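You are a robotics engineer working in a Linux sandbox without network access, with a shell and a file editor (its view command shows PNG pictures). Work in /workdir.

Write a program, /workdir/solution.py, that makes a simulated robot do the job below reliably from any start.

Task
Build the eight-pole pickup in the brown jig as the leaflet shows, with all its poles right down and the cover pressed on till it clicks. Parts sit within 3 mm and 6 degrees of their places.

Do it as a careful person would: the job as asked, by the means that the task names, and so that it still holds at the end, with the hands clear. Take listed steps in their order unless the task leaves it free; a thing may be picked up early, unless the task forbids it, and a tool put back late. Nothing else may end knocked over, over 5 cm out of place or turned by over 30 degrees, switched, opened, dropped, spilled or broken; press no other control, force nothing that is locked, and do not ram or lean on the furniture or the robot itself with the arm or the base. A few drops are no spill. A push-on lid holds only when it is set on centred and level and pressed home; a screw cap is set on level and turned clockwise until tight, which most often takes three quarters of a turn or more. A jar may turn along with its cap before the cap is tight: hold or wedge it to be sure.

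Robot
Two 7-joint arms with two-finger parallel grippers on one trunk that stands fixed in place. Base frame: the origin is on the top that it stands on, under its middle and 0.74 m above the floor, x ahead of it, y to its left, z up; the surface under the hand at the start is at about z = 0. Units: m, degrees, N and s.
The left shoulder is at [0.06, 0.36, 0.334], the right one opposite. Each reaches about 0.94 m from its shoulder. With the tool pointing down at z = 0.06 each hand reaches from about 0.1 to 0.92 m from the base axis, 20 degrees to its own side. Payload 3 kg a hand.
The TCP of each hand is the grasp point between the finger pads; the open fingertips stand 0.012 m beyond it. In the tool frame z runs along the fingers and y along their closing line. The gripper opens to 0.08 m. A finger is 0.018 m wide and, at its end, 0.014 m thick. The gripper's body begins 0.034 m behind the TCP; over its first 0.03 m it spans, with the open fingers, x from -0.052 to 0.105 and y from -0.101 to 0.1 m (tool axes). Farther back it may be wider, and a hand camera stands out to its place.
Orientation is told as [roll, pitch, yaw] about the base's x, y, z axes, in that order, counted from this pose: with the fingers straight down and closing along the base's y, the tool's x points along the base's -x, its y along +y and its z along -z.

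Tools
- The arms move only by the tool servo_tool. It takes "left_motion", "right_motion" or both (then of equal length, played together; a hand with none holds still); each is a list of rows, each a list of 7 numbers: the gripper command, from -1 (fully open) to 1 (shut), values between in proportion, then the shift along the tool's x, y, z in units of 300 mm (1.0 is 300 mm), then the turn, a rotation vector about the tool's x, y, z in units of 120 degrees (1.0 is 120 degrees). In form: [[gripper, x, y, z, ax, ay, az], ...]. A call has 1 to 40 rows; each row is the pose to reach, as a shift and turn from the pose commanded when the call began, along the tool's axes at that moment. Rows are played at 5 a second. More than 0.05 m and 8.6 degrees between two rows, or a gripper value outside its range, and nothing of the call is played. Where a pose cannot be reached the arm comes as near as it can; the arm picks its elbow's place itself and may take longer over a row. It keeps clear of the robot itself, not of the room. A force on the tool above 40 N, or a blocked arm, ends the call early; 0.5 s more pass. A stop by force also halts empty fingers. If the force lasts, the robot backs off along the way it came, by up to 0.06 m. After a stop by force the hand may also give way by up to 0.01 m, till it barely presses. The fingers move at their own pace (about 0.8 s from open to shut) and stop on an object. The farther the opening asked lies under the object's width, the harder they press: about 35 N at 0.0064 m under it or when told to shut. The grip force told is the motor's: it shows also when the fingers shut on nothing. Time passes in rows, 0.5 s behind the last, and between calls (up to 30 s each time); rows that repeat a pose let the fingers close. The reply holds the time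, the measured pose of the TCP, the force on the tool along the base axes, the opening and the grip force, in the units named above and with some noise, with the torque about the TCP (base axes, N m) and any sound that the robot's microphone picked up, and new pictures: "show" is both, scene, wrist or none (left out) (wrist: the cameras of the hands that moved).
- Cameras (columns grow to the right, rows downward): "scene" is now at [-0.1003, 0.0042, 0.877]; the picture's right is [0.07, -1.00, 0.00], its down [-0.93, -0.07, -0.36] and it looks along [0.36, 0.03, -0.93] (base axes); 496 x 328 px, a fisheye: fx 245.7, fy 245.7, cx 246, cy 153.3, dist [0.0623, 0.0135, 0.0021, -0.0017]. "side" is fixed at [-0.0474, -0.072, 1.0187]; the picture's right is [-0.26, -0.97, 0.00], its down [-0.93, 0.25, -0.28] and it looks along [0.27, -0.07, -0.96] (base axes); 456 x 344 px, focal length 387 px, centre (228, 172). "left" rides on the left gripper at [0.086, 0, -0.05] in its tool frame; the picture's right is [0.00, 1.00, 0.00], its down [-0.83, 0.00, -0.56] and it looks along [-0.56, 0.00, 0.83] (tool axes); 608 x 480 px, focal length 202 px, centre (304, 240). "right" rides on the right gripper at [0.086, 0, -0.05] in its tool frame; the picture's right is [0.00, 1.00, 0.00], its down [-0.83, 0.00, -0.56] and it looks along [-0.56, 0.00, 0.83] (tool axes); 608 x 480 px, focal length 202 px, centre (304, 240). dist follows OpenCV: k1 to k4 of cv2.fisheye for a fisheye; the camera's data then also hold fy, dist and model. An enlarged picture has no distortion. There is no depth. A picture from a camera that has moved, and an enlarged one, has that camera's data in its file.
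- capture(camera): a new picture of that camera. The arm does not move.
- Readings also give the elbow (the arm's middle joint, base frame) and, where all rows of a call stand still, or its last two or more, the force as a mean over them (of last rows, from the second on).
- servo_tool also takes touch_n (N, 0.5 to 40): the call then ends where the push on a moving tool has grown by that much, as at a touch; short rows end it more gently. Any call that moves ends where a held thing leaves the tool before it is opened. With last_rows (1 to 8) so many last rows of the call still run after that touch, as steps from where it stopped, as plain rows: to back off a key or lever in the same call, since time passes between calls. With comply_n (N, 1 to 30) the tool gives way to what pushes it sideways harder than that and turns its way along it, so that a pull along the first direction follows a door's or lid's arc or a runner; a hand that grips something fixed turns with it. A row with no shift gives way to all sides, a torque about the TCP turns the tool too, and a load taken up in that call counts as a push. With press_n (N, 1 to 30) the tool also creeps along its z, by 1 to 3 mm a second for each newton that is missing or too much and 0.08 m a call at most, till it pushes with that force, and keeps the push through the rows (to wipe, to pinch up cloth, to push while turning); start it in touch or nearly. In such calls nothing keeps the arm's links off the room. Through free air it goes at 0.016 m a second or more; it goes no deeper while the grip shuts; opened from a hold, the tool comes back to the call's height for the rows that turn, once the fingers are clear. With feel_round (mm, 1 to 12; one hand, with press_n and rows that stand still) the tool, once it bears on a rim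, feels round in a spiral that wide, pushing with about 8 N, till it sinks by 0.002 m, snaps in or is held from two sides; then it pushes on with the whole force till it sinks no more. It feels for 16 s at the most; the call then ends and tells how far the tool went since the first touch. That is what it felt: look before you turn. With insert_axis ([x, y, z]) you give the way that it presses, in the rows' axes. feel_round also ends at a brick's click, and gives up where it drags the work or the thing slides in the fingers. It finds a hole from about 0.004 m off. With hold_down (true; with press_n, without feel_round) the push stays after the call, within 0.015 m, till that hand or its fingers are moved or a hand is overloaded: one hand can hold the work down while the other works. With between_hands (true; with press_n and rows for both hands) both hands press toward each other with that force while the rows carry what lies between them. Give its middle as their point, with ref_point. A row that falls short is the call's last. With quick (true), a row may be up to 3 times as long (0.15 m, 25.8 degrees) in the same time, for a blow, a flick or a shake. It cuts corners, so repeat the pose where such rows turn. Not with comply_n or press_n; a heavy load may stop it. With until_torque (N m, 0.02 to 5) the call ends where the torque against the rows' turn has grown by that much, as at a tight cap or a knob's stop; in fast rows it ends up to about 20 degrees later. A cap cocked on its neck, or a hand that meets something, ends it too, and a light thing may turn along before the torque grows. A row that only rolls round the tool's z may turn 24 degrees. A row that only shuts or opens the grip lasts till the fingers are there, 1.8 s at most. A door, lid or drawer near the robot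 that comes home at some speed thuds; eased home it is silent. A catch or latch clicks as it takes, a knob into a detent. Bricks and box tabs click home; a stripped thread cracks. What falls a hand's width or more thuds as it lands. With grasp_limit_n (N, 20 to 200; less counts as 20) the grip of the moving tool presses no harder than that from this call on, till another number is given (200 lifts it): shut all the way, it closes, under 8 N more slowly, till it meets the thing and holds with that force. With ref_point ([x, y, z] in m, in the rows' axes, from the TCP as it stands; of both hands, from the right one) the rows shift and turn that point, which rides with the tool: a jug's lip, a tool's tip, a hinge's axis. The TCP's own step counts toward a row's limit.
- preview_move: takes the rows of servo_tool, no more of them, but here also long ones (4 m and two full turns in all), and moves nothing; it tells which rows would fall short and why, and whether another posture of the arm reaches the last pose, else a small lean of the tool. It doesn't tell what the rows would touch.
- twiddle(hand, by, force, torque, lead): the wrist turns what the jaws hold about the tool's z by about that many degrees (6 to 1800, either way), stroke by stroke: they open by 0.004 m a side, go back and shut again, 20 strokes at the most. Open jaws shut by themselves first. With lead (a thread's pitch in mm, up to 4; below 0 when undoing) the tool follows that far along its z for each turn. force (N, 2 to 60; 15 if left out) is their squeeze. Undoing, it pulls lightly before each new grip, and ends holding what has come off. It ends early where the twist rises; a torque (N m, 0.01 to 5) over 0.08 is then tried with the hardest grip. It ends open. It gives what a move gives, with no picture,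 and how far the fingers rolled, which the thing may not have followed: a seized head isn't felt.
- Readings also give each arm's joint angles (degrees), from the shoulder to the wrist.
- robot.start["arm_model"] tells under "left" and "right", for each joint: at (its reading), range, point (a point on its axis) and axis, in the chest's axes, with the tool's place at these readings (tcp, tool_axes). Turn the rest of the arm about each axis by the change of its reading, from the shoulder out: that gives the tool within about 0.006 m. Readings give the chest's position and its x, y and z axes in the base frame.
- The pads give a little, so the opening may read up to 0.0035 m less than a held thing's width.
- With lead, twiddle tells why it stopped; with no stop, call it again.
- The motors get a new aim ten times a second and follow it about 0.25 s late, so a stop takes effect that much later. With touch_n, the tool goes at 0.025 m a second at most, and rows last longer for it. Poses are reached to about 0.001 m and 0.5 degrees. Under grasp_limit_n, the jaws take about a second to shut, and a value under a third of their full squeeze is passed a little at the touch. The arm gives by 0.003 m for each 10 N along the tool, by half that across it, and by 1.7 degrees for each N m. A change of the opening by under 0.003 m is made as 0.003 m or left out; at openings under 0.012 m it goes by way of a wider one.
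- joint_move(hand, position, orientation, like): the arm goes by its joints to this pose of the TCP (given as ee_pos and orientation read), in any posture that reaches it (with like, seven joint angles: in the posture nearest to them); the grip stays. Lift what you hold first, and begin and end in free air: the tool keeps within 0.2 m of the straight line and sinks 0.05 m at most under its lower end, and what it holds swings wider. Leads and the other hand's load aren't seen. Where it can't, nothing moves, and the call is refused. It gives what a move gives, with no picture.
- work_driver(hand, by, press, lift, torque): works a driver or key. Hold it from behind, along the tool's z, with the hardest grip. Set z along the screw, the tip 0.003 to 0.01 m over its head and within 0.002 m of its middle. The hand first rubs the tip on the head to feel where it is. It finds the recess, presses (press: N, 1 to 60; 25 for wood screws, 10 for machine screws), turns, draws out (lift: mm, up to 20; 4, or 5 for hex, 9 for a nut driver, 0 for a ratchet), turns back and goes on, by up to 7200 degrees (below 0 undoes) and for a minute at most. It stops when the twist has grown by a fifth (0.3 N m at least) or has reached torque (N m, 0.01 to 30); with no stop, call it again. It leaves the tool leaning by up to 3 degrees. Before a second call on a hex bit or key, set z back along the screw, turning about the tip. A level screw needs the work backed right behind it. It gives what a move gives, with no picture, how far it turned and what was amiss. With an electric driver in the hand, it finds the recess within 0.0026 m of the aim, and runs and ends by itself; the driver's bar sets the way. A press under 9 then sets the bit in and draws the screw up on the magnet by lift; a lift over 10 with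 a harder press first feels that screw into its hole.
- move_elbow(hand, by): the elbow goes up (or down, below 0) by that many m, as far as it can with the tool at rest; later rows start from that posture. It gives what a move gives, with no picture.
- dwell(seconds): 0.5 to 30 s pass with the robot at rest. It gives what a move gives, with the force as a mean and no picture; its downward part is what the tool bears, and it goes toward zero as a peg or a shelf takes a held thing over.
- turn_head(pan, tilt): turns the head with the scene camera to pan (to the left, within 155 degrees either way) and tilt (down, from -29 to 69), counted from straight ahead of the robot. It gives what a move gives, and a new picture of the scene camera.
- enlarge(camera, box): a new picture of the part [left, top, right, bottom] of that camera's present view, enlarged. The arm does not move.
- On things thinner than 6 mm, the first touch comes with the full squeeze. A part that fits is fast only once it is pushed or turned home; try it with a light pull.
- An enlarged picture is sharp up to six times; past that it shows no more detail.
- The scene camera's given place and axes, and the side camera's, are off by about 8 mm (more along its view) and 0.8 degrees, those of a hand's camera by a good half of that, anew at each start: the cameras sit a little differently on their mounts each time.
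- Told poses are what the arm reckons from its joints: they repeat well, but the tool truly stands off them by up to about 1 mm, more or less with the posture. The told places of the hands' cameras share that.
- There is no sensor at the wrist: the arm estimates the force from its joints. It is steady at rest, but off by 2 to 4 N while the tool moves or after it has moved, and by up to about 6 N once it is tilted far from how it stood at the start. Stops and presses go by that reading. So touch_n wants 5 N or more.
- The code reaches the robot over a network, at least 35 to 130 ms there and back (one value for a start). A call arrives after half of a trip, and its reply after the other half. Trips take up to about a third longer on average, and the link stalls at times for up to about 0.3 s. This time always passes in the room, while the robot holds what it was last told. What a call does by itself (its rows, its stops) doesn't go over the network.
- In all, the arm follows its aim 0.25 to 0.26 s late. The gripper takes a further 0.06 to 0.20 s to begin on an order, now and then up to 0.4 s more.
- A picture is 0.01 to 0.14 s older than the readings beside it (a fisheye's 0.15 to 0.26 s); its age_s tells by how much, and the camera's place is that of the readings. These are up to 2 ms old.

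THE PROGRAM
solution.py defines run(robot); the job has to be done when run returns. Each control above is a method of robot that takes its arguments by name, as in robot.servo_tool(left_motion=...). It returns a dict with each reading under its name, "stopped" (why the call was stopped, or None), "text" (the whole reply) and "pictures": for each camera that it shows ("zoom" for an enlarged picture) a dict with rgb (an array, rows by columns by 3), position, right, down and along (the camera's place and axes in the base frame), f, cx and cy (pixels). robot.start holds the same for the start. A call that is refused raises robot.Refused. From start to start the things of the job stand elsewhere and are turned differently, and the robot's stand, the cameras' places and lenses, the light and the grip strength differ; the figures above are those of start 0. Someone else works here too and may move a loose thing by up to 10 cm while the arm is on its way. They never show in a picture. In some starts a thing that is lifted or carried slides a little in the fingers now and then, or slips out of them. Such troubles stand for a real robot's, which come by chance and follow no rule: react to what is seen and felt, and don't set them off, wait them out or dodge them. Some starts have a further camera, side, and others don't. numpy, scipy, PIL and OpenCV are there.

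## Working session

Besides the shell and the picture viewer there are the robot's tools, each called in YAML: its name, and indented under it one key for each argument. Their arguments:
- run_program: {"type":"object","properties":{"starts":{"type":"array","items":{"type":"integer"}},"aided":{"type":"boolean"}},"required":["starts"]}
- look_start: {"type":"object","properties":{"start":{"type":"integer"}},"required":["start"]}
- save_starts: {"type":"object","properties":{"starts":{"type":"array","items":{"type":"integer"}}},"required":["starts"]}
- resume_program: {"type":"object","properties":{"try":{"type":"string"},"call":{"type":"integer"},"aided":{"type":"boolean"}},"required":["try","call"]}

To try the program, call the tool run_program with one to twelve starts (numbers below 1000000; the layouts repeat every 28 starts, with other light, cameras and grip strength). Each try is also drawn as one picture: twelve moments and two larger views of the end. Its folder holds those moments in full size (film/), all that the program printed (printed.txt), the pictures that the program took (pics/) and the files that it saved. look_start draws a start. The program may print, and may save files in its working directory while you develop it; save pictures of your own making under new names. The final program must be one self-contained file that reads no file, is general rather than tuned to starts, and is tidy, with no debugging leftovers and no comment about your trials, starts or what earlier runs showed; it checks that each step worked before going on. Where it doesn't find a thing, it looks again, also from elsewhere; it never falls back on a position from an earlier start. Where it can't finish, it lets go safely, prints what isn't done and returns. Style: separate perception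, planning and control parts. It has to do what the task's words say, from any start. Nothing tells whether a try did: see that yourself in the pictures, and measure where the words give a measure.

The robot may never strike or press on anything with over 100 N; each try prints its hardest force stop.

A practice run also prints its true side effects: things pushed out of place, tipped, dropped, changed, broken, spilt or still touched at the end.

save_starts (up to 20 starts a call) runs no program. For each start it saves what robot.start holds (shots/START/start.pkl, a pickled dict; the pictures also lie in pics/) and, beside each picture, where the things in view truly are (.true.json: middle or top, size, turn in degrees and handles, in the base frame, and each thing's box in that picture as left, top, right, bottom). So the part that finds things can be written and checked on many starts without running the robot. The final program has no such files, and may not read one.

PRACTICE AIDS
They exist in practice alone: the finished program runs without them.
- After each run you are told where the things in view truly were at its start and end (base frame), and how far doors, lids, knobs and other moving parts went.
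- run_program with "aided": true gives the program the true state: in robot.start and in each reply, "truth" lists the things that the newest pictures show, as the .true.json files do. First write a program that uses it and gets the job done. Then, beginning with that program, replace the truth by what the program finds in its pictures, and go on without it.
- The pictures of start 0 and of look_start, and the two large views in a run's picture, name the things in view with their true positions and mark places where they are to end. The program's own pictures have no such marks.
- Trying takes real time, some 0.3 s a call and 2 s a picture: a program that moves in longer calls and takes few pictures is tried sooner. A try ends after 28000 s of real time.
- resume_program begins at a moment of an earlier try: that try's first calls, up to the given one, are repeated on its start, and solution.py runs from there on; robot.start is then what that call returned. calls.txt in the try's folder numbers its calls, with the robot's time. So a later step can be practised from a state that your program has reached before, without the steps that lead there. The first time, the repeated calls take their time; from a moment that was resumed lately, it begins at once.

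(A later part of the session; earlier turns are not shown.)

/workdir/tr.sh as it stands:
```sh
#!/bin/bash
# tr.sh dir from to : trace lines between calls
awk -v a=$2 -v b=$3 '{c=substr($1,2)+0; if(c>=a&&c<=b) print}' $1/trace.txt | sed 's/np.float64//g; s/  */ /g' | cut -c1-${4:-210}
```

run_program:
  starts: [150,151,152,153,154,155,156,157,158,159,160,161]

```text
start 150: the program ran to its end; ended at 446 s after 349 calls; force stops 0; side effects: none; picture: runs/032_start150/film.png
truly, at the start (base frame, m): brass baseplate middle [0.19, -0.087, 0.009], turned 85.0 degrees; flat ceramic magnet middle [0.253, -0.306, 0.003], turned -5.0 degrees; wound copper coil middle [0.187, -0.239, 0.006], turned -148.0 degrees; wound copper coil middle [0.431, -0.106, 0.006], turned -87.0 degrees; steel pole piece middle [0.37, -0.175, 0.012], turned -10.0 degrees; steel pole piece middle [0.376, -0.413, 0.012], turned -69.0 degrees; steel pole piece middle [0.269, -0.222, 0.012], turned -77.0 degrees; steel pole piece middle [0.262, -0.411, 0.012], turned 33.0 degrees; steel pole piece middle [0.259, -0.111, 0.012], turned -44.0 degrees; steel pole piece middle [0.261, -0.364, 0.012], turned 5.0 degrees; cream pickup cover middle [0.352, -0.067, 0.008], turned -1.0 degrees; pickup leaflet middle [0.587, -0.134, 0.133], turned -90.0 degrees; boxed tuner set middle [0.3, -0.575, 0.017], turned -90.0 degrees; boxed pickup middle [0.225, -0.46, 0.018], turned 0.0 degrees; carton leaflet middle [0.504, -0.72, 0.133], turned -90.0 degrees; brown shipping carton left top flap middle [0.2, -0.6, 0.008], turned to 0.0 degrees (shut 90.0, open 0.0)
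truly, at the end (base frame, m): brass baseplate middle [0.326, -0.195, 0.023], turned 90.0 degrees; flat ceramic magnet middle [0.325, -0.195, 0.019], turned 90.0 degrees; wound copper coil middle [0.314, -0.196, 0.028], turned -90.0 degrees; wound copper coil middle [0.338, -0.196, 0.028], turned -90.0 degrees; steel pole piece middle [0.313, -0.168, 0.028], turned -10.0 degrees; steel pole piece middle [0.338, -0.186, 0.028], turned -70.0 degrees; steel pole piece middle [0.338, -0.167, 0.028], turned -53.0 degrees; steel pole piece middle [0.314, -0.186, 0.028], turned -63.0 degrees; steel pole piece middle [0.338, -0.224, 0.028], turned 175.0 degrees; steel pole piece middle [0.338, -0.205, 0.028], turned 46.0 degrees; steel pole piece middle [0.314, -0.206, 0.028], turned -44.0 degrees; steel pole piece middle [0.314, -0.224, 0.028], turned 22.0 degrees; cream pickup cover middle [0.326, -0.195, 0.029], turned 90.0 degrees; pickup leaflet middle [0.587, -0.134, 0.133], turned -90.0 degrees; brown shipping carton back top flap middle [0.204, -0.78, 0.011], turned to 0.0 degrees (shut 90.0, open 0.0); boxed bridge middle [0.3, -0.82, 0.014], turned -90.0 degrees
truly, parts that move: brown shipping carton left top flap turns from 90 (shut) to 0 (open) degrees: 0 at the start, 0 to 0 on the way, 0 at the end; brown shipping carton front top flap turns from 90 (shut) to 0 (open) degrees: 0 at the start, 0 to 0 on the way, 0 at the end; brown shipping carton back top flap turns from 90 (shut) to 0 (open) degrees: 0 at the start, 0 to 0 on the way, 0 at the end; brown shipping carton back wall turns from 90 (shut) to 0 (open) degrees: 178 at the start, 178 to 178 on the way, 178 at the end; brown shipping carton left wall turns from 90 (shut) to 0 (open) degrees: 2 at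 the start, 2 to 2 on the way, 2 at the end; brown shipping carton left bottom flap turns from 90 (shut) to 0 (open) degrees: 0 at the start, 0 to 0 on the way, 0 at the end
[347] The pickup is built.
real 849 calls 349

start 151: the program ran to its end; ended at 494 s after 430 calls; force stops 0; side effects: none; picture: runs/032_start151/film.png
truly, at the start (base frame, m): brass baseplate middle [0.164, -0.102, 0.009], turned -21.0 degrees; flat ceramic magnet middle [0.333, -0.304, 0.003], turned -69.0 degrees; wound copper coil middle [0.241, -0.288, 0.006], turned -137.0 degrees; wound copper coil middle [0.453, -0.065, 0.006], turned -111.0 degrees; steel pole piece middle [0.4, -0.4, 0.012], turned -118.0 degrees; steel pole piece middle [0.382, -0.223, 0.012], turned -86.0 degrees; steel pole piece middle [0.38, -0.252, 0.012], turned -23.0 degrees; cream pickup cover middle [0.283, -0.055, 0.008], turned -8.0 degrees; pickup leaflet middle [0.596, -0.16, 0.133], turned -90.0 degrees; carton leaflet middle [0.504, -0.72, 0.133], turned -90.0 degrees; boxed tuner set middle [0.3, -0.575, 0.017], turned -90.0 degrees; boxed knob set middle [0.3, -0.7, 0.015], turned -90.0 degrees; boxed pickup middle [0.225, -0.46, 0.018], turned 0.0 degrees; brown shipping carton left top flap middle [0.2, -0.6, 0.008], turned to 0.0 degrees (shut 90.0, open 0.0); teal guitar body middle [0.346, 0.221, 0.035], turned -90.0 degrees; boxed bridge middle [0.3, -0.82, 0.014], turned -90.0 degrees
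truly, at the end (base frame, m): brass baseplate middle [0.326, -0.196, 0.023], turned -90.0 degrees; flat ceramic magnet middle [0.326, -0.195, 0.019], turned -90.0 degrees; wound copper coil middle [0.313, -0.196, 0.028], turned -90.0 degrees; wound copper coil middle [0.338, -0.196, 0.028], turned -90.0 degrees; steel pole piece middle [0.337, -0.224, 0.028], turned -119.0 degrees; steel pole piece middle [0.337, -0.205, 0.028], turned 47.0 degrees; steel pole piece middle [0.313, -0.206, 0.028], turned 15.0 degrees; steel pole piece middle [0.338, -0.186, 0.028], turned -89.0 degrees; steel pole piece middle [0.313, -0.225, 0.028], turned -10.0 degrees; steel pole piece middle [0.313, -0.187, 0.028], turned 82.0 degrees; steel pole piece middle [0.338, -0.167, 0.028], turned -23.0 degrees; cream pickup cover middle [0.326, -0.196, 0.029], turned 89.0 degrees; pickup leaflet middle [0.596, -0.16, 0.133], turned -90.0 degrees; brown shipping carton back top flap middle [0.204, -0.78, 0.011], turned to 0.0 degrees (shut 90.0, open 0.0); boxed bridge middle [0.3, -0.82, 0.014], turned -90.0 degrees; boxed knob set middle [0.3, -0.7, 0.015], turned -90.0 degrees
truly, parts that move: brown shipping carton left top flap turns from 90 (shut) to 0 (open) degrees: 0 at the start, 0 to 0 on the way, 0 at the end; brown shipping carton back top flap turns from 90 (shut) to 0 (open) degrees: 0 at the start, 0 to 0 on the way, 0 at the end; brown shipping carton back wall turns from 90 (shut) to 0 (open) degrees: 178 at the start, 178 to 178 on the way, 178 at the end; brown shipping carton left wall turns from 90 (shut) to 0 (open) degrees: 2 at the start, 2 to 2 on the way, 2 at the end; brown shipping carton front top flap turns from 90 (shut) to 0 (open) degrees: 0 at the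 start, 0 to 0 on the way, 0 at the end
[215] Setback: a part has slipped from the fingers.
[428] The pickup is built.
real 991 calls 430

start 152: the program ran to its end; ended at 488 s after 374 calls; force stops 0; side effects: none; picture: runs/032_start152/film.png
truly, at the start (base frame, m): brass baseplate middle [0.241, -0.094, 0.009], turned 109.0 degrees; flat ceramic magnet middle [0.233, -0.301, 0.003], turned 96.0 degrees; wound copper coil middle [0.114, -0.045, 0.006], turned 107.0 degrees; wound copper coil middle [0.457, -0.078, 0.006], turned -88.0 degrees; steel pole piece middle [0.337, -0.271, 0.012], turned -78.0 degrees; steel pole piece middle [0.308, -0.318, 0.012], turned 97.0 degrees; steel pole piece middle [0.355, -0.393, 0.012], turned -107.0 degrees; steel pole piece middle [0.418, -0.382, 0.012], turned 101.0 degrees; steel pole piece middle [0.44, -0.146, 0.012], turned 4.0 degrees; steel pole piece middle [0.307, -0.366, 0.012], turned 116.0 degrees; cream pickup cover middle [0.384, -0.078, 0.008], turned 86.0 degrees; pickup leaflet middle [0.594, -0.119, 0.133], turned -88.0 degrees; carton leaflet middle [0.504, -0.72, 0.133], turned -90.0 degrees; boxed tuner set middle [0.3, -0.575, 0.017], turned -90.0 degrees; boxed pickup middle [0.225, -0.46, 0.018], turned 0.0 degrees; boxed knob set middle [0.3, -0.7, 0.015], turned -90.0 degrees
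truly, at the end (base frame, m): brass baseplate middle [0.326, -0.196, 0.023], turned 90.0 degrees; flat ceramic magnet middle [0.326, -0.196, 0.019], turned 90.0 degrees; wound copper coil middle [0.314, -0.196, 0.028], turned 90.0 degrees; wound copper coil middle [0.338, -0.196, 0.028], turned 90.0 degrees; steel pole piece middle [0.314, -0.168, 0.028], turned -78.0 degrees; steel pole piece middle [0.314, -0.225, 0.028], turned 97.0 degrees; steel pole piece middle [0.338, -0.206, 0.028], turned -108.0 degrees; steel pole piece middle [0.337, -0.186, 0.028], turned 149.0 degrees; steel pole piece middle [0.337, -0.225, 0.028], turned 104.0 degrees; steel pole piece middle [0.314, -0.187, 0.028], turned -11.0 degrees; steel pole piece middle [0.337, -0.168, 0.028], turned 133.0 degrees; steel pole piece middle [0.313, -0.206, 0.028], turned -20.0 degrees; cream pickup cover middle [0.326, -0.196, 0.029], turned 90.0 degrees; pickup leaflet middle [0.594, -0.119, 0.133], turned -88.0 degrees; brown shipping carton back top flap middle [0.204, -0.78, 0.011], turned to 0.0 degrees (shut 90.0, open 0.0); boxed bridge middle [0.3, -0.82, 0.014], turned -90.0 degrees
truly, parts that move: brown shipping carton left top flap turns from 90 (shut) to 0 (open) degrees: 0 at the start, 0 to 0 on the way, 0 at the end; brown shipping carton back top flap turns from 90 (shut) to 0 (open) degrees: 0 at the start, 0 to 0 on the way, 0 at the end
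[372] The pickup is built.
real 943 calls 374

start 153: the program ran to its end; ended at 416 s after 342 calls; force stops 0; side effects: none; picture: runs/032_start153/film.png
truly, at the start (base frame, m): brass baseplate middle [0.148, -0.087, 0.009], turned 75.0 degrees; flat ceramic magnet middle [0.358, -0.394, 0.003], turned -147.0 degrees; wound copper coil middle [0.255, -0.395, 0.006], turned -16.0 degrees; wound copper coil middle [0.132, -0.226, 0.006], turned 88.0 degrees; steel pole piece middle [0.262, -0.089, 0.012], turned 25.0 degrees; steel pole piece middle [0.365, -0.273, 0.012], turned 15.0 degrees; steel pole piece middle [0.258, -0.143, 0.012], turned -168.0 degrees; steel pole piece middle [0.431, -0.081, 0.012], turned -48.0 degrees; cream pickup cover middle [0.351, -0.067, 0.008], turned 130.0 degrees; pickup leaflet middle [0.571, -0.204, 0.133], turned -92.0 degrees; carton leaflet middle [0.504, -0.72, 0.133], turned -90.0 degrees; boxed tuner set middle [0.3, -0.575, 0.017], turned -90.0 degrees; boxed pickup middle [0.225, -0.46, 0.018], turned 0.0 degrees; boxed knob set middle [0.3, -0.7, 0.015], turned -90.0 degrees; brown shipping carton left top flap middle [0.2, -0.6, 0.008], turned to 0.0 degrees (shut 90.0, open 0.0); brown shipping carton front top flap middle [0.204, -0.63, 0.002], turned to 0.0 degrees (shut 90.0, open 0.0)
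truly, at the end (base frame, m): brass baseplate middle [0.325, -0.196, 0.023], turned 90.0 degrees; flat ceramic magnet middle [0.325, -0.195, 0.019], turned -90.0 degrees; wound copper coil middle [0.336, -0.196, 0.028], turned 90.0 degrees; wound copper coil middle [0.314, -0.196, 0.028], turned 90.0 degrees; steel pole piece middle [0.314, -0.225, 0.028], turned 24.0 degrees; steel pole piece middle [0.337, -0.225, 0.028], turned -12.0 degrees; steel pole piece middle [0.314, -0.206, 0.028], turned 129.0 degrees; steel pole piece middle [0.337, -0.206, 0.028], turned -30.0 degrees; steel pole piece middle [0.314, -0.168, 0.028], turned 14.0 degrees; steel pole piece middle [0.314, -0.186, 0.028], turned -171.0 degrees; steel pole piece middle [0.337, -0.187, 0.028], turned -60.0 degrees; steel pole piece middle [0.337, -0.168, 0.028], turned 6.0 degrees; cream pickup cover middle [0.325, -0.196, 0.029], turned 90.0 degrees; pickup leaflet middle [0.571, -0.204, 0.133], turned -92.0 degrees; brown shipping carton back top flap middle [0.204, -0.78, 0.011], turned to 0.0 degrees (shut 90.0, open 0.0); boxed bridge middle [0.3, -0.82, 0.014], turned -90.0 degrees
truly, parts that move: brown shipping carton left top flap turns from 90 (shut) to 0 (open) degrees: 0 at the start, 0 to 0 on the way, 0 at the end; brown shipping carton front top flap turns from 90 (shut) to 0 (open) degrees: 0 at the start, 0 to 0 on the way, 0 at the end; brown shipping carton back top flap turns from 90 (shut) to 0 (open) degrees: 0 at the start, 0 to 0 on the way, 0 at the end; brown shipping carton left wall turns from 90 (shut) to 0 (open) degrees: 2 at the start, 2 to 2 on the way, 2 at the end
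[340] The pickup is built.
real 848 calls 342

start 154: the program ran to its end; ended at 766 s after 519 calls; force stops 1, the hardest at 40 N; side effects: none; picture: runs/032_start154/film.png
truly, at the start (base frame, m): brass baseplate middle [0.197, -0.298, 0.009], turned -82.0 degrees; flat ceramic magnet middle [0.254, -0.545, 0.003], turned 149.0 degrees; wound copper coil middle [0.33, -0.481, 0.006], turned -2.0 degrees; wound copper coil middle [0.425, -0.308, 0.006], turned 108.0 degrees; steel pole piece middle [0.276, -0.426, 0.012], turned -178.0 degrees; steel pole piece middle [0.344, -0.318, 0.012], turned 38.0 degrees; steel pole piece middle [0.257, -0.254, 0.012], turned -145.0 degrees; steel pole piece middle [0.133, -0.497, 0.012], turned -62.0 degrees; steel pole piece middle [0.21, -0.472, 0.012], turned -119.0 degrees; steel pole piece middle [0.24, -0.477, 0.012], turned 81.0 degrees; steel pole piece middle [0.34, -0.55, 0.012], turned -73.0 degrees; steel pole piece middle [0.278, -0.33, 0.012], turned 57.0 degrees; cream pickup cover middle [0.335, -0.265, 0.008], turned 0.0 degrees; brown shipping carton left bottom flap middle [0.03, -0.8, 0.008], turned to 0.0 degrees (shut 90.0, open 0.0); brown shipping carton left wall middle [0.115, -0.8, 0.008], turned to 2.0 degrees (shut 90.0, open 0.0); brown shipping carton front bottom flap middle [0.026, -0.83, 0.002], turned to 0.0 degrees (shut 90.0, open 0.0)
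truly, at the end (base frame, m): brass baseplate middle [0.326, -0.396, 0.023], turned -90.0 degrees; flat ceramic magnet middle [0.326, -0.395, 0.019], turned 90.0 degrees; wound copper coil middle [0.314, -0.395, 0.028], turned -90.0 degrees; wound copper coil middle [0.337, -0.395, 0.028], turned 90.0 degrees; steel pole piece middle [0.314, -0.424, 0.028], turned -163.0 degrees; steel pole piece middle [0.314, -0.366, 0.028], turned 37.0 degrees; steel pole piece middle [0.314, -0.404, 0.028], turned -143.0 degrees; steel pole piece middle [0.337, -0.367, 0.028], turned -16.0 degrees; steel pole piece middle [0.337, -0.386, 0.028], turned -103.0 degrees; steel pole piece middle [0.337, -0.405, 0.028], turned 126.0 degrees; steel pole piece middle [0.337, -0.424, 0.028], turned -58.0 degrees; steel pole piece middle [0.314, -0.386, 0.028], turned 56.0 degrees; cream pickup cover middle [0.326, -0.396, 0.029], turned -91.0 degrees; teal guitar body middle [0.346, 0.021, 0.035], turned -90.0 degrees; boxed tuner set middle [0.3, -0.775, 0.017], turned -90.0 degrees; brown shipping carton left top flap middle [0.2, -0.8, 0.008], turned to 0.0 degrees (shut 90.0, open 0.0)
truly, parts that move: brown shipping carton left bottom flap turns from 90 (shut) to 0 (open) degrees: 0 at the start, 0 to 0 on the way, 0 at the end; brown shipping carton left wall turns from 90 (shut) to 0 (open) degrees: 2 at the start, 2 to 2 on the way, 2 at the end; brown shipping carton front bottom flap turns from 90 (shut) to 0 (open) degrees: 0 at the start, 0 to 0 on the way, 0 at the end; brown shipping carton left top flap turns from 90 (shut) to 0 (open) degrees: 0 at the start, 0 to 0 on the way, 0 at the end; brown shipping carton front top flap turns from 90 (shut) to 0 (open) degrees: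 0 at the start, 0 to 0 on the way, 0 at the end
[133] Setback: the right arm finds no way to [ 231. -347.   18.].
[202] Setback: the right arm finds no way to [ 313. -395.   50.].
[504] The pickup is built.
real 1421 calls 513

start 155: the program ran to its end; ended at 590 s after 497 calls; force stops 0; side effects: none; picture: runs/032_start155/film.png
truly, at the start (base frame, m): brass baseplate middle [0.162, -0.25, 0.009], turned 114.0 degrees; flat ceramic magnet middle [0.088, -0.124, 0.003], turned 21.0 degrees; wound copper coil middle [0.3, -0.319, 0.006], turned -55.0 degrees; wound copper coil middle [0.452, -0.079, 0.006], turned -102.0 degrees; steel pole piece middle [0.262, -0.101, 0.012], turned -61.0 degrees; steel pole piece middle [0.372, -0.221, 0.012], turned 147.0 degrees; steel pole piece middle [0.432, -0.171, 0.012], turned 52.0 degrees; steel pole piece middle [0.279, -0.172, 0.012], turned 10.0 degrees; steel pole piece middle [0.41, -0.133, 0.012], turned 164.0 degrees; steel pole piece middle [0.39, -0.017, 0.012], turned 124.0 degrees; steel pole piece middle [0.243, -0.2, 0.012], turned 91.0 degrees; cream pickup cover middle [0.266, -0.036, 0.008], turned -3.0 degrees; pickup leaflet middle [0.587, -0.126, 0.133], turned -91.0 degrees; boxed pickup middle [0.225, -0.46, 0.018], turned 0.0 degrees; boxed tuner set middle [0.3, -0.575, 0.017], turned -90.0 degrees; teal guitar body middle [0.346, 0.221, 0.035], turned -90.0 degrees
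truly, at the end (base frame, m): brass baseplate middle [0.326, -0.196, 0.023], turned 90.0 degrees; flat ceramic magnet middle [0.325, -0.196, 0.019], turned -90.0 degrees; wound copper coil middle [0.313, -0.196, 0.028], turned -90.0 degrees; wound copper coil middle [0.337, -0.196, 0.028], turned -90.0 degrees; steel pole piece middle [0.314, -0.206, 0.028], turned -61.0 degrees; steel pole piece middle [0.338, -0.225, 0.028], turned -43.0 degrees; steel pole piece middle [0.338, -0.168, 0.028], turned 52.0 degrees; steel pole piece middle [0.338, -0.187, 0.028], turned 149.0 degrees; steel pole piece middle [0.338, -0.206, 0.028], turned 106.0 degrees; steel pole piece middle [0.314, -0.225, 0.028], turned 99.0 degrees; cream pickup cover middle [0.326, -0.196, 0.029], turned -89.0 degrees; pickup leaflet middle [0.587, -0.126, 0.133], turned -91.0 degrees; brown shipping carton back top flap middle [0.204, -0.78, 0.011], turned to 0.0 degrees (shut 90.0, open 0.0); boxed bridge middle [0.3, -0.82, 0.014], turned -90.0 degrees; boxed knob set middle [0.3, -0.7, 0.015], turned -90.0 degrees; brown shipping carton back wall middle [0.115, -0.78, 0.011], turned to 178.0 degrees (shut 90.0, open 0.0)
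truly, parts that move: brown shipping carton left top flap turns from 90 (shut) to 0 (open) degrees: 0 at the start, 0 to 0 on the way, 0 at the end; brown shipping carton back top flap turns from 90 (shut) to 0 (open) degrees: 0 at the start, 0 to 0 on the way, 0 at the end; brown shipping carton left wall turns from 90 (shut) to 0 (open) degrees: 2 at the start, 2 to 2 on the way, 2 at the end; brown shipping carton back wall turns from 90 (shut) to 0 (open) degrees: 178 at the start, 178 to 178 on the way, 178 at the end; brown shipping carton front top flap turns from 90 (shut) to 0 (open) degrees: 0 at the start, 0 to 0 on the way, 0 at the end
[83] Setback: a part has slipped from the fingers.
[297] Setback: a part has slipped from the fingers.
[495] The pickup is built.
real 1347 calls 497

start 156: the program ran to its end; ended at 430 s after 351 calls; force stops 0; side effects: none; picture: runs/032_start156/film.png
truly, at the start (base frame, m): brass baseplate middle [0.204, -0.053, 0.009], turned 32.0 degrees; flat ceramic magnet middle [0.3, -0.396, 0.003], turned -21.0 degrees; wound copper coil middle [0.096, -0.21, 0.006], turned 22.0 degrees; wound copper coil middle [0.375, -0.407, 0.006], turned 106.0 degrees; steel pole piece middle [0.387, -0.298, 0.012], turned -49.0 degrees; steel pole piece middle [0.461, -0.083, 0.012], turned 167.0 degrees; steel pole piece middle [0.374, -0.195, 0.012], turned -25.0 degrees; steel pole piece middle [0.302, -0.304, 0.012], turned -140.0 degrees; steel pole piece middle [0.374, -0.131, 0.012], turned -163.0 degrees; cream pickup cover middle [0.331, -0.06, 0.008], turned -21.0 degrees; pickup leaflet middle [0.582, -0.166, 0.133], turned -90.0 degrees; carton leaflet middle [0.504, -0.72, 0.133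], turned -90.0 degrees; boxed tuner set middle [0.3, -0.575, 0.017], turned -90.0 degrees; boxed pickup middle [0.225, -0.46, 0.018], turned 0.0 degrees; boxed knob set middle [0.3, -0.7, 0.015], turned -90.0 degrees; brown shipping carton left top flap middle [0.2, -0.6, 0.008], turned to 0.0 degrees (shut 90.0, open 0.0)
truly, at the end (base frame, m): brass baseplate middle [0.324, -0.196, 0.023], turned 90.0 degrees; flat ceramic magnet middle [0.324, -0.196, 0.019], turned 90.0 degrees; wound copper coil middle [0.336, -0.196, 0.028], turned -90.0 degrees; wound copper coil middle [0.313, -0.196, 0.028], turned -90.0 degrees; steel pole piece middle [0.336, -0.186, 0.028], turned -48.0 degrees; steel pole piece middle [0.337, -0.224, 0.028], turned 146.0 degrees; steel pole piece middle [0.313, -0.167, 0.028], turned -25.0 degrees; steel pole piece middle [0.336, -0.167, 0.028], turned -124.0 degrees; steel pole piece middle [0.313, -0.224, 0.028], turned -9.0 degrees; steel pole piece middle [0.313, -0.205, 0.028], turned 119.0 degrees; steel pole piece middle [0.313, -0.186, 0.028], turned -163.0 degrees; steel pole piece middle [0.336, -0.205, 0.028], turned -121.0 degrees; cream pickup cover middle [0.324, -0.196, 0.029], turned -90.0 degrees; pickup leaflet middle [0.582, -0.166, 0.133], turned -90.0 degrees; brown shipping carton back top flap middle [0.204, -0.78, 0.011], turned to 0.0 degrees (shut 90.0, open 0.0); boxed bridge middle [0.3, -0.82, 0.014], turned -90.0 degrees
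truly, parts that move: brown shipping carton left top flap turns from 90 (shut) to 0 (open) degrees: 0 at the start, 0 to 0 on the way, 0 at the end; brown shipping carton front top flap turns from 90 (shut) to 0 (open) degrees: 0 at the start, 0 to 0 on the way, 0 at the end; brown shipping carton back top flap turns from 90 (shut) to 0 (open) degrees: 0 at the start, 0 to 0 on the way, 0 at the end; brown shipping carton left wall turns from 90 (shut) to 0 (open) degrees: 2 at the start, 2 to 2 on the way, 2 at the end; brown shipping carton left bottom flap turns from 90 (shut) to 0 (open) degrees: 0 at the start, 0 to 0 on the way, 0 at the end
[277] Setback: the pole has to be taken in another way.
[349] The pickup is built.
real 781 calls 351

start 157: the program ran to its end; ended at 536 s after 447 calls; force stops 0; side effects: none; picture: runs/032_start157/film.png
truly, at the start (base frame, m): brass baseplate middle [0.237, -0.213, 0.009], turned 54.0 degrees; flat ceramic magnet middle [0.193, -0.381, 0.003], turned -49.0 degrees; wound copper coil middle [0.125, -0.156, 0.006], turned 109.0 degrees; wound copper coil middle [0.438, -0.143, 0.006], turned -124.0 degrees; steel pole piece middle [0.364, -0.296, 0.012], turned -16.0 degrees; steel pole piece middle [0.256, -0.291, 0.012], turned -104.0 degrees; steel pole piece middle [0.381, -0.141, 0.012], turned 31.0 degrees; steel pole piece middle [0.371, -0.214, 0.012], turned 123.0 degrees; steel pole piece middle [0.303, -0.369, 0.012], turned 164.0 degrees; steel pole piece middle [0.372, -0.25, 0.012], turned -27.0 degrees; steel pole piece middle [0.236, -0.098, 0.012], turned -97.0 degrees; steel pole piece middle [0.311, -0.301, 0.012], turned -129.0 degrees; cream pickup cover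 middle [0.294, -0.033, 0.008], turned 0.0 degrees; pickup leaflet middle [0.588, -0.145, 0.133], turned -91.0 degrees; boxed pickup middle [0.225, -0.46, 0.018], turned 0.0 degrees; boxed tuner set middle [0.3, -0.575, 0.017], turned -90.0 degrees
truly, at the end (base frame, m): brass baseplate middle [0.325, -0.196, 0.023], turned 90.0 degrees; flat ceramic magnet middle [0.325, -0.196, 0.019], turned -90.0 degrees; wound copper coil middle [0.313, -0.196, 0.028], turned 90.0 degrees; wound copper coil middle [0.337, -0.196, 0.028], turned -90.0 degrees; steel pole piece middle [0.337, -0.206, 0.028], turned -16.0 degrees; steel pole piece middle [0.337, -0.168, 0.028], turned -90.0 degrees; steel pole piece middle [0.313, -0.187, 0.028], turned 31.0 degrees; steel pole piece middle [0.313, -0.168, 0.028], turned 126.0 degrees; steel pole piece middle [0.337, -0.224, 0.028], turned 179.0 degrees; steel pole piece middle [0.313, -0.206, 0.028], turned -26.0 degrees; steel pole piece middle [0.337, -0.187, 0.028], turned -97.0 degrees; steel pole piece middle [0.313, -0.224, 0.028], turned -128.0 degrees; cream pickup cover middle [0.325, -0.196, 0.029], turned -90.0 degrees; pickup leaflet middle [0.588, -0.145, 0.133], turned -91.0 degrees; brown shipping carton back top flap middle [0.204, -0.78, 0.011], turned to 0.0 degrees (shut 90.0, open 0.0); boxed bridge middle [0.3, -0.82, 0.014], turned -90.0 degrees
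truly, parts that move: brown shipping carton left top flap turns from 90 (shut) to 0 (open) degrees: 0 at the start, 0 to 0 on the way, 0 at the end; brown shipping carton back top flap turns from 90 (shut) to 0 (open) degrees: 0 at the start, 0 to 0 on the way, 0 at the end
[112] Setback: the magnet is not where it was.
[445] The pickup is built.
real 1023 calls 447

start 158: the program ran to its end; ended at 414 s after 351 calls; force stops 0; side effects: none; picture: runs/032_start158/film.png
truly, at the start (base frame, m): brass baseplate middle [0.231, -0.081, 0.009], turned -103.0 degrees; flat ceramic magnet middle [0.23, -0.356, 0.003], turned 7.0 degrees; wound copper coil middle [0.253, -0.255, 0.006], turned 135.0 degrees; wound copper coil middle [0.414, -0.061, 0.006], turned 96.0 degrees; steel pole piece middle [0.304, -0.014, 0.012], turned 145.0 degrees; steel pole piece middle [0.33, -0.281, 0.012], turned -111.0 degrees; steel pole piece middle [0.278, -0.181, 0.012], turned -112.0 degrees; steel pole piece middle [0.236, -0.342, 0.012], turned 145.0 degrees; steel pole piece middle [0.4, -0.156, 0.012], turned 141.0 degrees; cream pickup cover middle [0.333, -0.092, 0.008], turned 4.0 degrees; pickup leaflet middle [0.59, -0.237, 0.133], turned -89.0 degrees; boxed tuner set middle [0.3, -0.575, 0.017], turned -90.0 degrees; boxed pickup middle [0.225, -0.46, 0.018], turned 0.0 degrees; carton leaflet middle [0.504, -0.72, 0.133], turned -90.0 degrees; brown shipping carton left top flap middle [0.2, -0.6, 0.008], turned to 0.0 degrees (shut 90.0, open 0.0); boxed knob set middle [0.3, -0.7, 0.015], turned -90.0 degrees
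truly, at the end (base frame, m): brass baseplate middle [0.325, -0.196, 0.023], turned -90.0 degrees; flat ceramic magnet middle [0.325, -0.196, 0.019], turned 90.0 degrees; wound copper coil middle [0.313, -0.195, 0.028], turned 90.0 degrees; wound copper coil middle [0.336, -0.195, 0.028], turned 91.0 degrees; steel pole piece middle [0.336, -0.167, 0.028], turned 145.0 degrees; steel pole piece middle [0.313, -0.205, 0.028], turned -112.0 degrees; steel pole piece middle [0.336, -0.205, 0.028], turned -91.0 degrees; steel pole piece middle [0.337, -0.223, 0.028], turned 139.0 degrees; steel pole piece middle [0.314, -0.167, 0.028], turned -113.0 degrees; steel pole piece middle [0.313, -0.224, 0.028], turned 160.0 degrees; steel pole piece middle [0.336, -0.186, 0.028], turned -89.0 degrees; steel pole piece middle [0.313, -0.185, 0.028], turned 144.0 degrees; cream pickup cover middle [0.325, -0.196, 0.029], turned -90.0 degrees; pickup leaflet middle [0.59, -0.237, 0.133], turned -89.0 degrees; brown shipping carton back top flap middle [0.204, -0.78, 0.011], turned to 0.0 degrees (shut 90.0, open 0.0); boxed bridge middle [0.3, -0.82, 0.014], turned -90.0 degrees
truly, parts that move: brown shipping carton left top flap turns from 90 (shut) to 0 (open) degrees: 0 at the start, 0 to 0 on the way, 0 at the end; brown shipping carton front top flap turns from 90 (shut) to 0 (open) degrees: 0 at the start, 0 to 0 on the way, 0 at the end; brown shipping carton back top flap turns from 90 (shut) to 0 (open) degrees: 0 at the start, 0 to 0 on the way, 0 at the end; brown shipping carton left wall turns from 90 (shut) to 0 (open) degrees: 2 at the start, 2 to 2 on the way, 2 at the end
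[349] The pickup is built.
real 767 calls 351

start 159: the program ran to its end; ended at 447 s after 355 calls; force stops 0; side effects: none; picture: runs/032_start159/film.png
truly, at the start (base frame, m): brass baseplate middle [0.193, -0.14, 0.009], turned -91.0 degrees; flat ceramic magnet middle [0.206, -0.289, 0.003], turned 87.0 degrees; wound copper coil middle [0.261, -0.351, 0.006], turned 99.0 degrees; wound copper coil middle [0.403, -0.065, 0.006], turned -62.0 degrees; steel pole piece middle [0.387, -0.408, 0.012], turned -62.0 degrees; steel pole piece middle [0.451, -0.165, 0.012], turned -96.0 degrees; cream pickup cover middle [0.307, -0.033, 0.008], turned 3.0 degrees; pickup leaflet middle [0.586, -0.141, 0.133], turned -89.0 degrees; carton leaflet middle [0.504, -0.72, 0.133], turned -90.0 degrees; boxed tuner set middle [0.3, -0.575, 0.017], turned -90.0 degrees; boxed pickup middle [0.225, -0.46, 0.018], turned 0.0 degrees; boxed knob set middle [0.3, -0.7, 0.015], turned -90.0 degrees; brown shipping carton left top flap middle [0.2, -0.6, 0.008], turned to 0.0 degrees (shut 90.0, open 0.0); brown shipping carton front top flap middle [0.204, -0.63, 0.002], turned to 0.0 degrees (shut 90.0, open 0.0); teal guitar body middle [0.346, 0.221, 0.035], turned -90.0 degrees
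truly, at the end (base frame, m): brass baseplate middle [0.325, -0.195, 0.023], turned -90.0 degrees; flat ceramic magnet middle [0.325, -0.195, 0.019], turned 90.0 degrees; wound copper coil middle [0.337, -0.196, 0.028], turned 90.0 degrees; wound copper coil middle [0.314, -0.196, 0.028], turned -90.0 degrees; steel pole piece middle [0.313, -0.225, 0.028], turned 15.0 degrees; steel pole piece middle [0.337, -0.186, 0.028], turned -134.0 degrees; steel pole piece middle [0.314, -0.168, 0.028], turned -24.0 degrees; steel pole piece middle [0.337, -0.225, 0.028], turned -65.0 degrees; steel pole piece middle [0.313, -0.206, 0.028], turned -111.0 degrees; steel pole piece middle [0.337, -0.205, 0.028], turned 35.0 degrees; steel pole piece middle [0.313, -0.187, 0.028], turned 64.0 degrees; cream pickup cover middle [0.325, -0.195, 0.029], turned 90.0 degrees; pickup leaflet middle [0.586, -0.141, 0.133], turned -89.0 degrees; brown shipping carton back top flap middle [0.204, -0.78, 0.011], turned to 0.0 degrees (shut 90.0, open 0.0); boxed bridge middle [0.3, -0.82, 0.014], turned -90.0 degrees; boxed knob set middle [0.3, -0.7, 0.015], turned -90.0 degrees
truly, parts that move: brown shipping carton left top flap turns from 90 (shut) to 0 (open) degrees: 0 at the start, 0 to 0 on the way, 0 at the end; brown shipping carton front top flap turns from 90 (shut) to 0 (open) degrees: 0 at the start, 0 to 0 on the way, 0 at the end; brown shipping carton left wall turns from 90 (shut) to 0 (open) degrees: 2 at the start, 2 to 2 on the way, 2 at the end; brown shipping carton back top flap turns from 90 (shut) to 0 (open) degrees: 0 at the start, 0 to 0 on the way, 0 at the end; brown shipping carton left bottom flap turns from 90 (shut) to 0 (open) degrees: 0 at the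 start, 0 to 0 on the way, 0 at the end
[353] The pickup is built.
real 967 calls 355

start 160: the program ran to its end; ended at 441 s after 395 calls; force stops 0; side effects: none; picture: runs/032_start160/film.png
truly, at the start (base frame, m): brass baseplate middle [0.101, -0.139, 0.009], turned 22.0 degrees; flat ceramic magnet middle [0.185, -0.139, 0.003], turned 108.0 degrees; wound copper coil middle [0.199, -0.314, 0.006], turned -5.0 degrees; wound copper coil middle [0.431, -0.117, 0.006], turned -75.0 degrees; steel pole piece middle [0.319, -0.312, 0.012], turned -151.0 degrees; steel pole piece middle [0.374, -0.115, 0.012], turned 71.0 degrees; steel pole piece middle [0.266, -0.185, 0.012], turned -46.0 degrees; steel pole piece middle [0.349, -0.39, 0.012], turned -110.0 degrees; steel pole piece middle [0.331, -0.275, 0.012], turned -49.0 degrees; steel pole piece middle [0.366, -0.327, 0.012], turned -10.0 degrees; steel pole piece middle [0.372, -0.205, 0.012], turned -163.0 degrees; steel pole piece middle [0.4, -0.018, 0.012], turned 103.0 degrees; cream pickup cover middle [0.289, -0.068, 0.008], turned 128.0 degrees; pickup leaflet middle [0.579, -0.15, 0.133], turned -90.0 degrees; boxed pickup middle [0.225, -0.46, 0.018], turned 0.0 degrees; boxed tuner set middle [0.3, -0.575, 0.017], turned -90.0 degrees
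truly, at the end (base frame, m): brass baseplate middle [0.325, -0.196, 0.023], turned 90.0 degrees; flat ceramic magnet middle [0.325, -0.196, 0.019], turned 90.0 degrees; wound copper coil middle [0.313, -0.196, 0.028], turned 90.0 degrees; wound copper coil middle [0.337, -0.196, 0.028], turned 90.0 degrees; steel pole piece middle [0.313, -0.225, 0.028], turned -150.0 degrees; steel pole piece middle [0.313, -0.187, 0.028], turned -45.0 degrees; steel pole piece middle [0.337, -0.225, 0.028], turned -112.0 degrees; steel pole piece middle [0.314, -0.205, 0.028], turned -52.0 degrees; steel pole piece middle [0.337, -0.206, 0.028], turned 89.0 degrees; cream pickup cover middle [0.325, -0.196, 0.029], turned 90.0 degrees; pickup leaflet middle [0.579, -0.15, 0.133], turned -90.0 degrees; brown shipping carton back top flap middle [0.204, -0.78, 0.011], turned to 0.0 degrees (shut 90.0, open 0.0); boxed bridge middle [0.3, -0.82, 0.014], turned -90.0 degrees; boxed knob set middle [0.3, -0.7, 0.015], turned -90.0 degrees; brown shipping carton back wall middle [0.115, -0.78, 0.011], turned to 178.0 degrees (shut 90.0, open 0.0)
truly, parts that move: brown shipping carton back top flap turns from 90 (shut) to 0 (open) degrees: 0 at the start, 0 to 0 on the way, 0 at the end; brown shipping carton left top flap turns from 90 (shut) to 0 (open) degrees: 0 at the start, 0 to 0 on the way, 0 at the end; brown shipping carton back wall turns from 90 (shut) to 0 (open) degrees: 178 at the start, 178 to 178 on the way, 178 at the end
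[309] Setback: the cover is not where it was.
[393] The pickup is built.
real 921 calls 395

start 161: the program ran to its end; ended at 692 s after 497 calls; force stops 0; side effects: none; picture: runs/032_start161/film.png
truly, at the start (base frame, m): brass baseplate middle [0.138, -0.127, 0.009], turned -91.0 degrees; flat ceramic magnet middle [0.339, -0.431, 0.003], turned -58.0 degrees; wound copper coil middle [0.218, -0.38, 0.006], turned -121.0 degrees; wound copper coil middle [0.438, -0.207, 0.006], turned -99.0 degrees; steel pole piece middle [0.406, -0.51, 0.012], turned 34.0 degrees; steel pole piece middle [0.28, -0.428, 0.012], turned 92.0 degrees; steel pole piece middle [0.347, -0.376, 0.012], turned 108.0 degrees; steel pole piece middle [0.277, -0.459, 0.012], turned 127.0 degrees; steel pole piece middle [0.27, -0.497, 0.012], turned 180.0 degrees; cream pickup cover middle [0.236, -0.189, 0.008], turned 4.0 degrees; pickup leaflet middle [0.579, -0.25, 0.133], turned -90.0 degrees; hardware leaflet middle [0.614, 0.28, 0.133], turned -90.0 degrees; boxed pickup middle [0.225, -0.56, 0.018], turned 0.0 degrees; boxed tuner set middle [0.3, -0.675, 0.017], turned -90.0 degrees; teal guitar body middle [0.346, 0.121, 0.035], turned -90.0 degrees
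truly, at the end (base frame, m): brass baseplate middle [0.326, -0.296, 0.023], turned -90.0 degrees; flat ceramic magnet middle [0.326, -0.296, 0.019], turned -90.0 degrees; wound copper coil middle [0.338, -0.296, 0.028], turned -90.0 degrees; wound copper coil middle [0.315, -0.295, 0.028], turned -90.0 degrees; steel pole piece middle [0.315, -0.286, 0.028], turned -157.0 degrees; steel pole piece middle [0.338, -0.267, 0.028], turned 18.0 degrees; steel pole piece middle [0.315, -0.305, 0.028], turned 107.0 degrees; steel pole piece middle [0.314, -0.267, 0.028], turned 108.0 degrees; steel pole piece middle [0.338, -0.305, 0.028], turned 138.0 degrees; steel pole piece middle [0.315, -0.323, 0.028], turned 143.0 degrees; steel pole piece middle [0.339, -0.286, 0.028], turned -151.0 degrees; steel pole piece middle [0.338, -0.324, 0.028], turned -174.0 degrees; cream pickup cover middle [0.326, -0.296, 0.029], turned -90.0 degrees; teal guitar body middle [0.346, 0.121, 0.035], turned -90.0 degrees; pickup leaflet middle [0.579, -0.25, 0.133], turned -90.0 degrees; boxed knob set middle [0.3, -0.8, 0.015], turned -90.0 degrees
truly, parts that move: brown shipping carton left top flap turns from 90 (shut) to 0 (open) degrees: 0 at the start, 0 to 0 on the way, 0 at the end; brown shipping carton front top flap turns from 90 (shut) to 0 (open) degrees: 0 at the start, 0 to 0 on the way, 0 at the end; brown shipping carton back top flap turns from 90 (shut) to 0 (open) degrees: 0 at the start, 0 to 0 on the way, 0 at the end
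[181] Setback: a part has slipped from the fingers.
[495] The pickup is built.
real 1263 calls 497
```

```bash
cd /workdir; grep -n "passed its limit\|Setback\|MOVE" runs/032_start154/trace.txt | cut -c1-250 | head -50
```

```text
18:[46] MOVE baseplate ('left', 'baseplate', 'drag', 6.1, '[ 193. -299.   17. -152.  -22.    0.]', 2.0, '[ 207. -297.   17. -177.  -22.    0.]')
28:[60] MOVE baseplate ('left', 'baseplate', 'relay', 16.9, '[ 208. -263.   18.  -90.  -20.    0.]', np.float64(51.1), '[ 224. -351.   18. -135.  -20.   -0.]')
50:[85] MOVE baseplate ('left', 'baseplate', 'seat', 5.3, '[ 218. -357.   18. -135.  -20.    0.]', np.float64(57.6), '[ 325. -370.   33.  -90.  -20.    0.]')
73:[107] MOVE magnet ('right', 'magnet', 'relay', 16.5, '[ 268. -553.   18.  -31.   20.    0.]', np.float64(22.8), '[ 231. -347.   18.  -45.   20.    0.]')
99:[133] !! Setback: the right arm finds no way to [ 231. -347.   18.].
100:[133] MOVE magnet ('right', 'magnet', 'seat', 5.8, '[ 268. -536.   18.   -0.   30.    0.]', np.float64(22.8), '[ 325. -404.   38.  -90.   30.    0.]')
128:[156] MOVE coil ('right', 'coil', 'drag', 6.5, '[ 330. -475.   26.  -91.   15.    0.]', 36.0, '[ 330. -499.   26.  -91.   15.    0.]')
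138:[165] MOVE coil ('right', 'coil', 'seat', 7.1, '[ 329. -498.   22.   -1.   30.    0.]', np.float64(33.5), '[ 313. -395.   50.  -90.   30.    0.]')
177:[202] !! Setback: the right arm finds no way to [ 313. -395.   50.].
178:[202] MOVE coil ('right', 'coil', 'relay', 12.5, '[ 285. -530.   21.   45.   20.   -0.]', np.float64(33.5), '[ 410. -595.   21.    0.   20.    0.]')
195:[218] MOVE coil ('right', 'coil', 'seat', 7.2, '[ 400. -595.   20.   -0.   10.   -0.]', np.float64(33.5), '[ 313. -395.   49.  -90.   10.   -0.]')
234:[249] MOVE coil ('right', 'coil', 'drag', 2.2, '[ 420. -308.   24.   18.   -0.    0.]', 36.0, '[ 421. -296.   24.   43.   -0.    0.]')
245:[260]    r follow t=414 [ 421.3 -300.3   24.4   35.    -0.     0. ] err [ 0.04 -4.33 -0.2 ] F [2.5 1.1 3.1] w 36.0 {'press_n': 8.0} NO stopped in row 5 (right hand): the force on the tool passed its limit at 40 N (the readings are from after the 
248:[262] MOVE coil ('left', 'coil', 'seat', 6.7, '[ 415. -283.   22.  119.   30.   -0.]', np.float64(33.5), '[ 337. -375.   50.   90.   30.    0.]')
282:[294] MOVE pole ('left', 'pole', 'seat', 0.2, '[ 344. -318.   27.  120.   -0.    0.]', np.float64(20.5), '[ 313. -366.   55.  120.    0.   -0.]')
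308:[315] MOVE pole ('left', 'pole', 'seat', 0.3, '[ 278. -330.   28.  150.   10.    0.]', np.float64(20.5), '[ 312. -385.   56.  150.   10.    0.]')
332:[334] MOVE pole ('left', 'pole', 'seat', 0.5, '[ 257. -254.   28.  120.   10.   -0.]', np.float64(20.5), '[ 313. -404.   56.  120.   10.   -0.]')
358:[357] MOVE pole ('left', 'pole', 'seat', 1.9, '[ 276. -425.   33.   90.   20.    0.]', np.float64(20.5), '[ 313. -423.   61.  106.   20.   -0.]')
387:[383] MOVE pole ('right', 'pole', 'seat', 4.3, '[ 341. -550.   29.  -30.   20.   -0.]', np.float64(20.5), '[ 337. -424.   57.  -15.   20.   -0.]')
421:[413] MOVE pole ('right', 'pole', 'seat', 4.4, '[ 240. -476.   30.  -30.   30.    0.]', np.float64(20.5), '[ 336. -405.   58.   15.   30.   -0.]')
444:[431] MOVE pole ('right', 'pole', 'seat', 5.9, '[ 210. -472.   33.  -30.   40.    0.]', np.float64(20.5), '[ 336. -386.   61.  -15.   40.   -0.]')
467:[449] MOVE pole ('right', 'pole', 'seat', 7.6, '[ 132. -497.   30.  -60.   48.    0.]', np.float64(20.5), '[ 336. -366.   58.  -15.   48.   -0.]')
490:[470] MOVE cover ('left', 'cover', 'seat', 3.6, '[ 335. -265.   17.  180.   10.    0.]', np.float64(62.4), '[ 325. -395.   39.   90.   10.    0.]')
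```

```bash
cd /workdir; ./tr.sh runs/032_start154 249 263 240;  ./tr.sh runs/032_start154 112 133 200; ./py show.py runs/032_start154 257 262; grep -c "press_n': 8.0" runs/0[23]*/trace.txt | awk -F: '{s+=$2} END {print s}'; grep "press_n': 8.0" runs/0[23]*/trace.txt | grep "NO stopped" | cut -c1-260
```

```text
[249] sighting baseplate sup 0.85 n 161 moved [-0.36 -0.06 0.6 0. 0. -0.07] f 525
[249] seated_fit coil sup 0.66 n 288 moved [-1.05 0.03 0.38 0.26 0.22 -0.3 ] f 525
[249] SITS coil True rel [-0.71 0.03 -0. ]
[249] MOVE coil ('right', 'coil', 'drag', 2.2, '[ 420. -308. 24. 18. -0. 0.]', 36.0, '[ 421. -296. 24. 43. -0. 0.]')
[250] r jump t=399 [ 433. -450. 107. -126. 5. 21.] True q [ -17. 6. -9. 152. -116. -2. -142.] dq 2 w 29.1 
[251] r jump t=401 [ 458. -588. 314. 139. 35. 21.] True q [ -20. -22. -4. 151. -59. 38. -111.] dq 1 w 29.1 
[252] r jump t=403 [ 330. -468. 400. 60. -0. -0.] True q [-20. -50. -1. 151. -1. 79. -81.] dq 0 w 29.1 
[253] r jump t=404 [ 388. -453. 338. 51. 0. -0.] True q [-15. -38. -1. 153. -1. 65. -67.] dq 0 w 29.1 
[254] r jump t=407 [ 420. -308. 54. 18. 0. -0.] True q [ 6. 10. 2. 161. -3. 8. -7.] dq 3 w 29.1 
[256] r follow t=408 [ 420.2 -308.7 54.5 17.7 0.1 -0.2] err [-0.19 -0.23 -0. ] F [ 1.7 -0.7 1.4] w 36.0 
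[256] arrived q [ 6. 10. 2. 161. -3. 8. -7.] planned [ 8. 18. 0. 160. -1. 3. -9.] clear [55.]
[257] sighting coil sup 0.61 n 316 moved [-0.43 -0.61 0.02 -0. 0. 0.04] f 658
[258] r follow t=411 [ 421.2 -309. 24.6 17.7 0.1 -0.1] err [ 0.08 -0.3 3.6 ] F [ 2.2 -1.2 3.8] w 36.0 {'touch_n': 6.0} NO stopped in row 10 (right hand): the force on the tool changed by as much as was asked; the commanded pose now 
[259] r follow t=412 [ 421.2 -309. 24.6 17.7 0.1 -0.1] err [ 0.08 -0.3 3.6 ] F [ 1.8 -0.7 3.6] w 36.0 {'touch_n': 6.0} NO stopped in row 2 (right hand): the force on the tool changed by as much as was asked; the commanded pose now l 
[260] r follow t=414 [ 421.3 -300.3 24.4 35. -0. 0. ] err [ 0.04 -4.33 -0.2 ] F [2.5 1.1 3.1] w 36.0 {'press_n': 8.0} NO stopped in row 5 (right hand): the force on the tool passed its limit at 40 N (the readings are from after the {'stops 
[261] r follow t=415 [ 421.7 -300.2 54.8 35. -0. 0. ] err [0.4 0.1 0.3] F [ 0.9 -0.8 3.1] w 36.0 {'stops so far': '1, the hardest at 40 N'}
[262] sighting coil sup 0.63 n 315 moved [-3.42 2.7 -0. -0. -0. -8.57] f 572
[262] MOVE coil ('left', 'coil', 'seat', 6.7, '[ 415. -283. 22. 119. 30. -0.]', (33.5), '[ 337. -375. 50. 90. 30. 0.]')
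[112] SHORT 1 [ 231. -347. 18. -45. 20. 0.] row 3 (row 3: the arm would meet the robot's body; short by 0.06 m and 7.0 degrees; another posture of the arm reaches the last pose)
[113] SHORT 1 [ 231. -347. 70. -45. 20. 0.] row 3 (row 3: the arm would meet the robot's body; short by 0.069 m and 10.0 degrees; another posture of the arm reaches the last pose)
[115] r follow t=183 [ 266.8 -552.8 54.7 -31.1 20.1 -0. ] err [-0.71 0.18 -0.18] F [ 0.2 -0.1 1.5] w 22.8 
[115] arrived q [-34. 6. -8. 163. -5. 31. -6.] planned [-36. 15. -5. 161. -6. 24. -5.] clear [47.]
[116] sighting magnet sup 0.60 n 125 moved [ 1.31 -0.15 -1.09 -0. 0. -0.05] f 804
[117] r follow t=185 [ 268.4 -554.2 24. -31.1 20. 0. ] err [ 0.21 -0.62 0.11] F [-0.1 0.9 2.1] w 22.8 
[118] r follow t=186 [ 267.8 -553.9 17.8 -31.1 20.1 -0. ] err [-0.39 -0.32 0.15] F [ 1.3 -0.3 2.4] w 22.8 {'touch_n': 8.0} 
[119] r follow t=188 [ 267.8 -553.9 17.8 -31. 20.1 -0. ] err [-0.35 -0.28 0.13] F [ 1.5 -0.3 2.5] w 10.7 
[120] r follow t=190 [ 268.2 -553.6 58.9 -31.1 20.1 -0. ] err [0.05 0.02 0.07] F [ 0.3 -1.4 0.3] w 10.7 
[121] SHORT 4 [ 231. -347. 70. -45. 20. 0.] row 2, 3, 4 (row 2: joint 4 at its end (1 is at the shoulder); short by 0.046 m and 3.0 degrees; another posture of the arm reaches the last pose)
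[122] SHORT 7 [ 231. -347. 70. -45. 20. 0.] row 5, 7 (row 5: joint 4 at its end (1 is at the shoulder); short by 0.03 m and 0.0 degrees; another posture of the arm reaches the last pose)
[123] r follow t=195 [ 268.2 -553.6 58.8 -31.1 20. 0. ] err [ 0.04 0.01 -0.04] F [ 0.2 -1.5 0.2] w 10.7 
[124] r follow t=196 [ 268.2 -553.6 58.8 -31. 20. 0. ] err [ 0.04 0.01 -0.04] F [ 0.4 -1.6 0.3] w 10.7 
[126] r follow t=197 [ 276.1 -535.4 58.3 -0.3 20.2 0. ] err [ 0.1 -0.04 -0.53] F [-0.2 -2.2 2.1] w 10.7 
[127] elbow [-29. 4. -7. 165. -24. 30. -14.]
[127] arrived q [-29. 4. -7. 165. -24. 30. -14.] planned [ 64. 69. -66. 157. 81. 63. -81.] clear [37.]
[128] r follow t=201 [ 275.8 -535.4 21.2 -0.2 19.7 -0.1] err [-0.2 -0.04 -0.63] F [1.3 0.7 1.8] w 10.7 {'touch_n': 6.0} 
[129] r follow t=203 [ 276.3 -535.4 17.8 -0.1 19.7 -0.1] err [ 0.3 -0.04 4.97] F [ 1.9 -0.4 3.1] w 10.7 {'touch_n': 6.0} NO stopped in row 5 (right hand): the force on the tool changed by as much as w
[130] r follow t=204 [ 276.5 -535.7 17.8 -0. 20. 0.3] err [ 0.5 -0.34 4.97] F [1.2 0.4 2.3] w 10.7 {'touch_n': 6.0} NO stopped in row 3 (right hand): the force on the tool changed by as much as was as
[131] r follow t=206 [ 276.5 -535.7 17.7 -0. 20. 0.3] err [ 0. 0. -0.1] F [1.2 0.7 2. ] w 18.7 
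[132] r follow t=207 [ 276.3 -535.2 54.4 -0. 20. 0.3] err [-0.2 0.68 -0.6 ] F [ 1.4 -1.3 1.4] w 18.7 
[133] sighting magnet sup 0.69 n 124 moved [ 0.34 -0.36 0.23 0. -0. -0.17] f 702
[133] !! Setback: the right arm finds no way to [ 231. -347. 18.].
[133] MOVE magnet ('right', 'magnet', 'seat', 5.8, '[ 268. -536. 18. -0. 30. 0.]', (22.8), '[ 325. -404. 38. -90. 30. 0.]')
92
runs/022_start14/trace.txt:[271]    r follow t=357 [ 425.5 -305.6   24.3    3.3    0.2    0. ] err [ -5.87 -10.04   0.1 ] F [ 1.6  0.  -0.6] w 36.1 {'press_n': 8.0} NO stopped in row 3 (right hand): the force on the tool passed its limit at 40 N (the readings 
runs/031_start149/trace.txt:[191]    l follow t=218 [ 272.3 -271.6   24.5 -161.    -0.     0.1] err [-1.86  3.22 -0.2 ] F [0.3 1.2 0.9] w 36.3 {'press_n': 8.0} NO stopped in row 9 (left hand): the force on the tool passed its limit at 40 N (the readings are fr
runs/032_start154/trace.txt:[260]    r follow t=414 [ 421.3 -300.3   24.4   35.    -0.     0. ] err [ 0.04 -4.33 -0.2 ] F [2.5 1.1 3.1] w 36.0 {'press_n': 8.0} NO stopped in row 5 (right hand): the force on the tool passed its limit at 40 N (the readings are f
```

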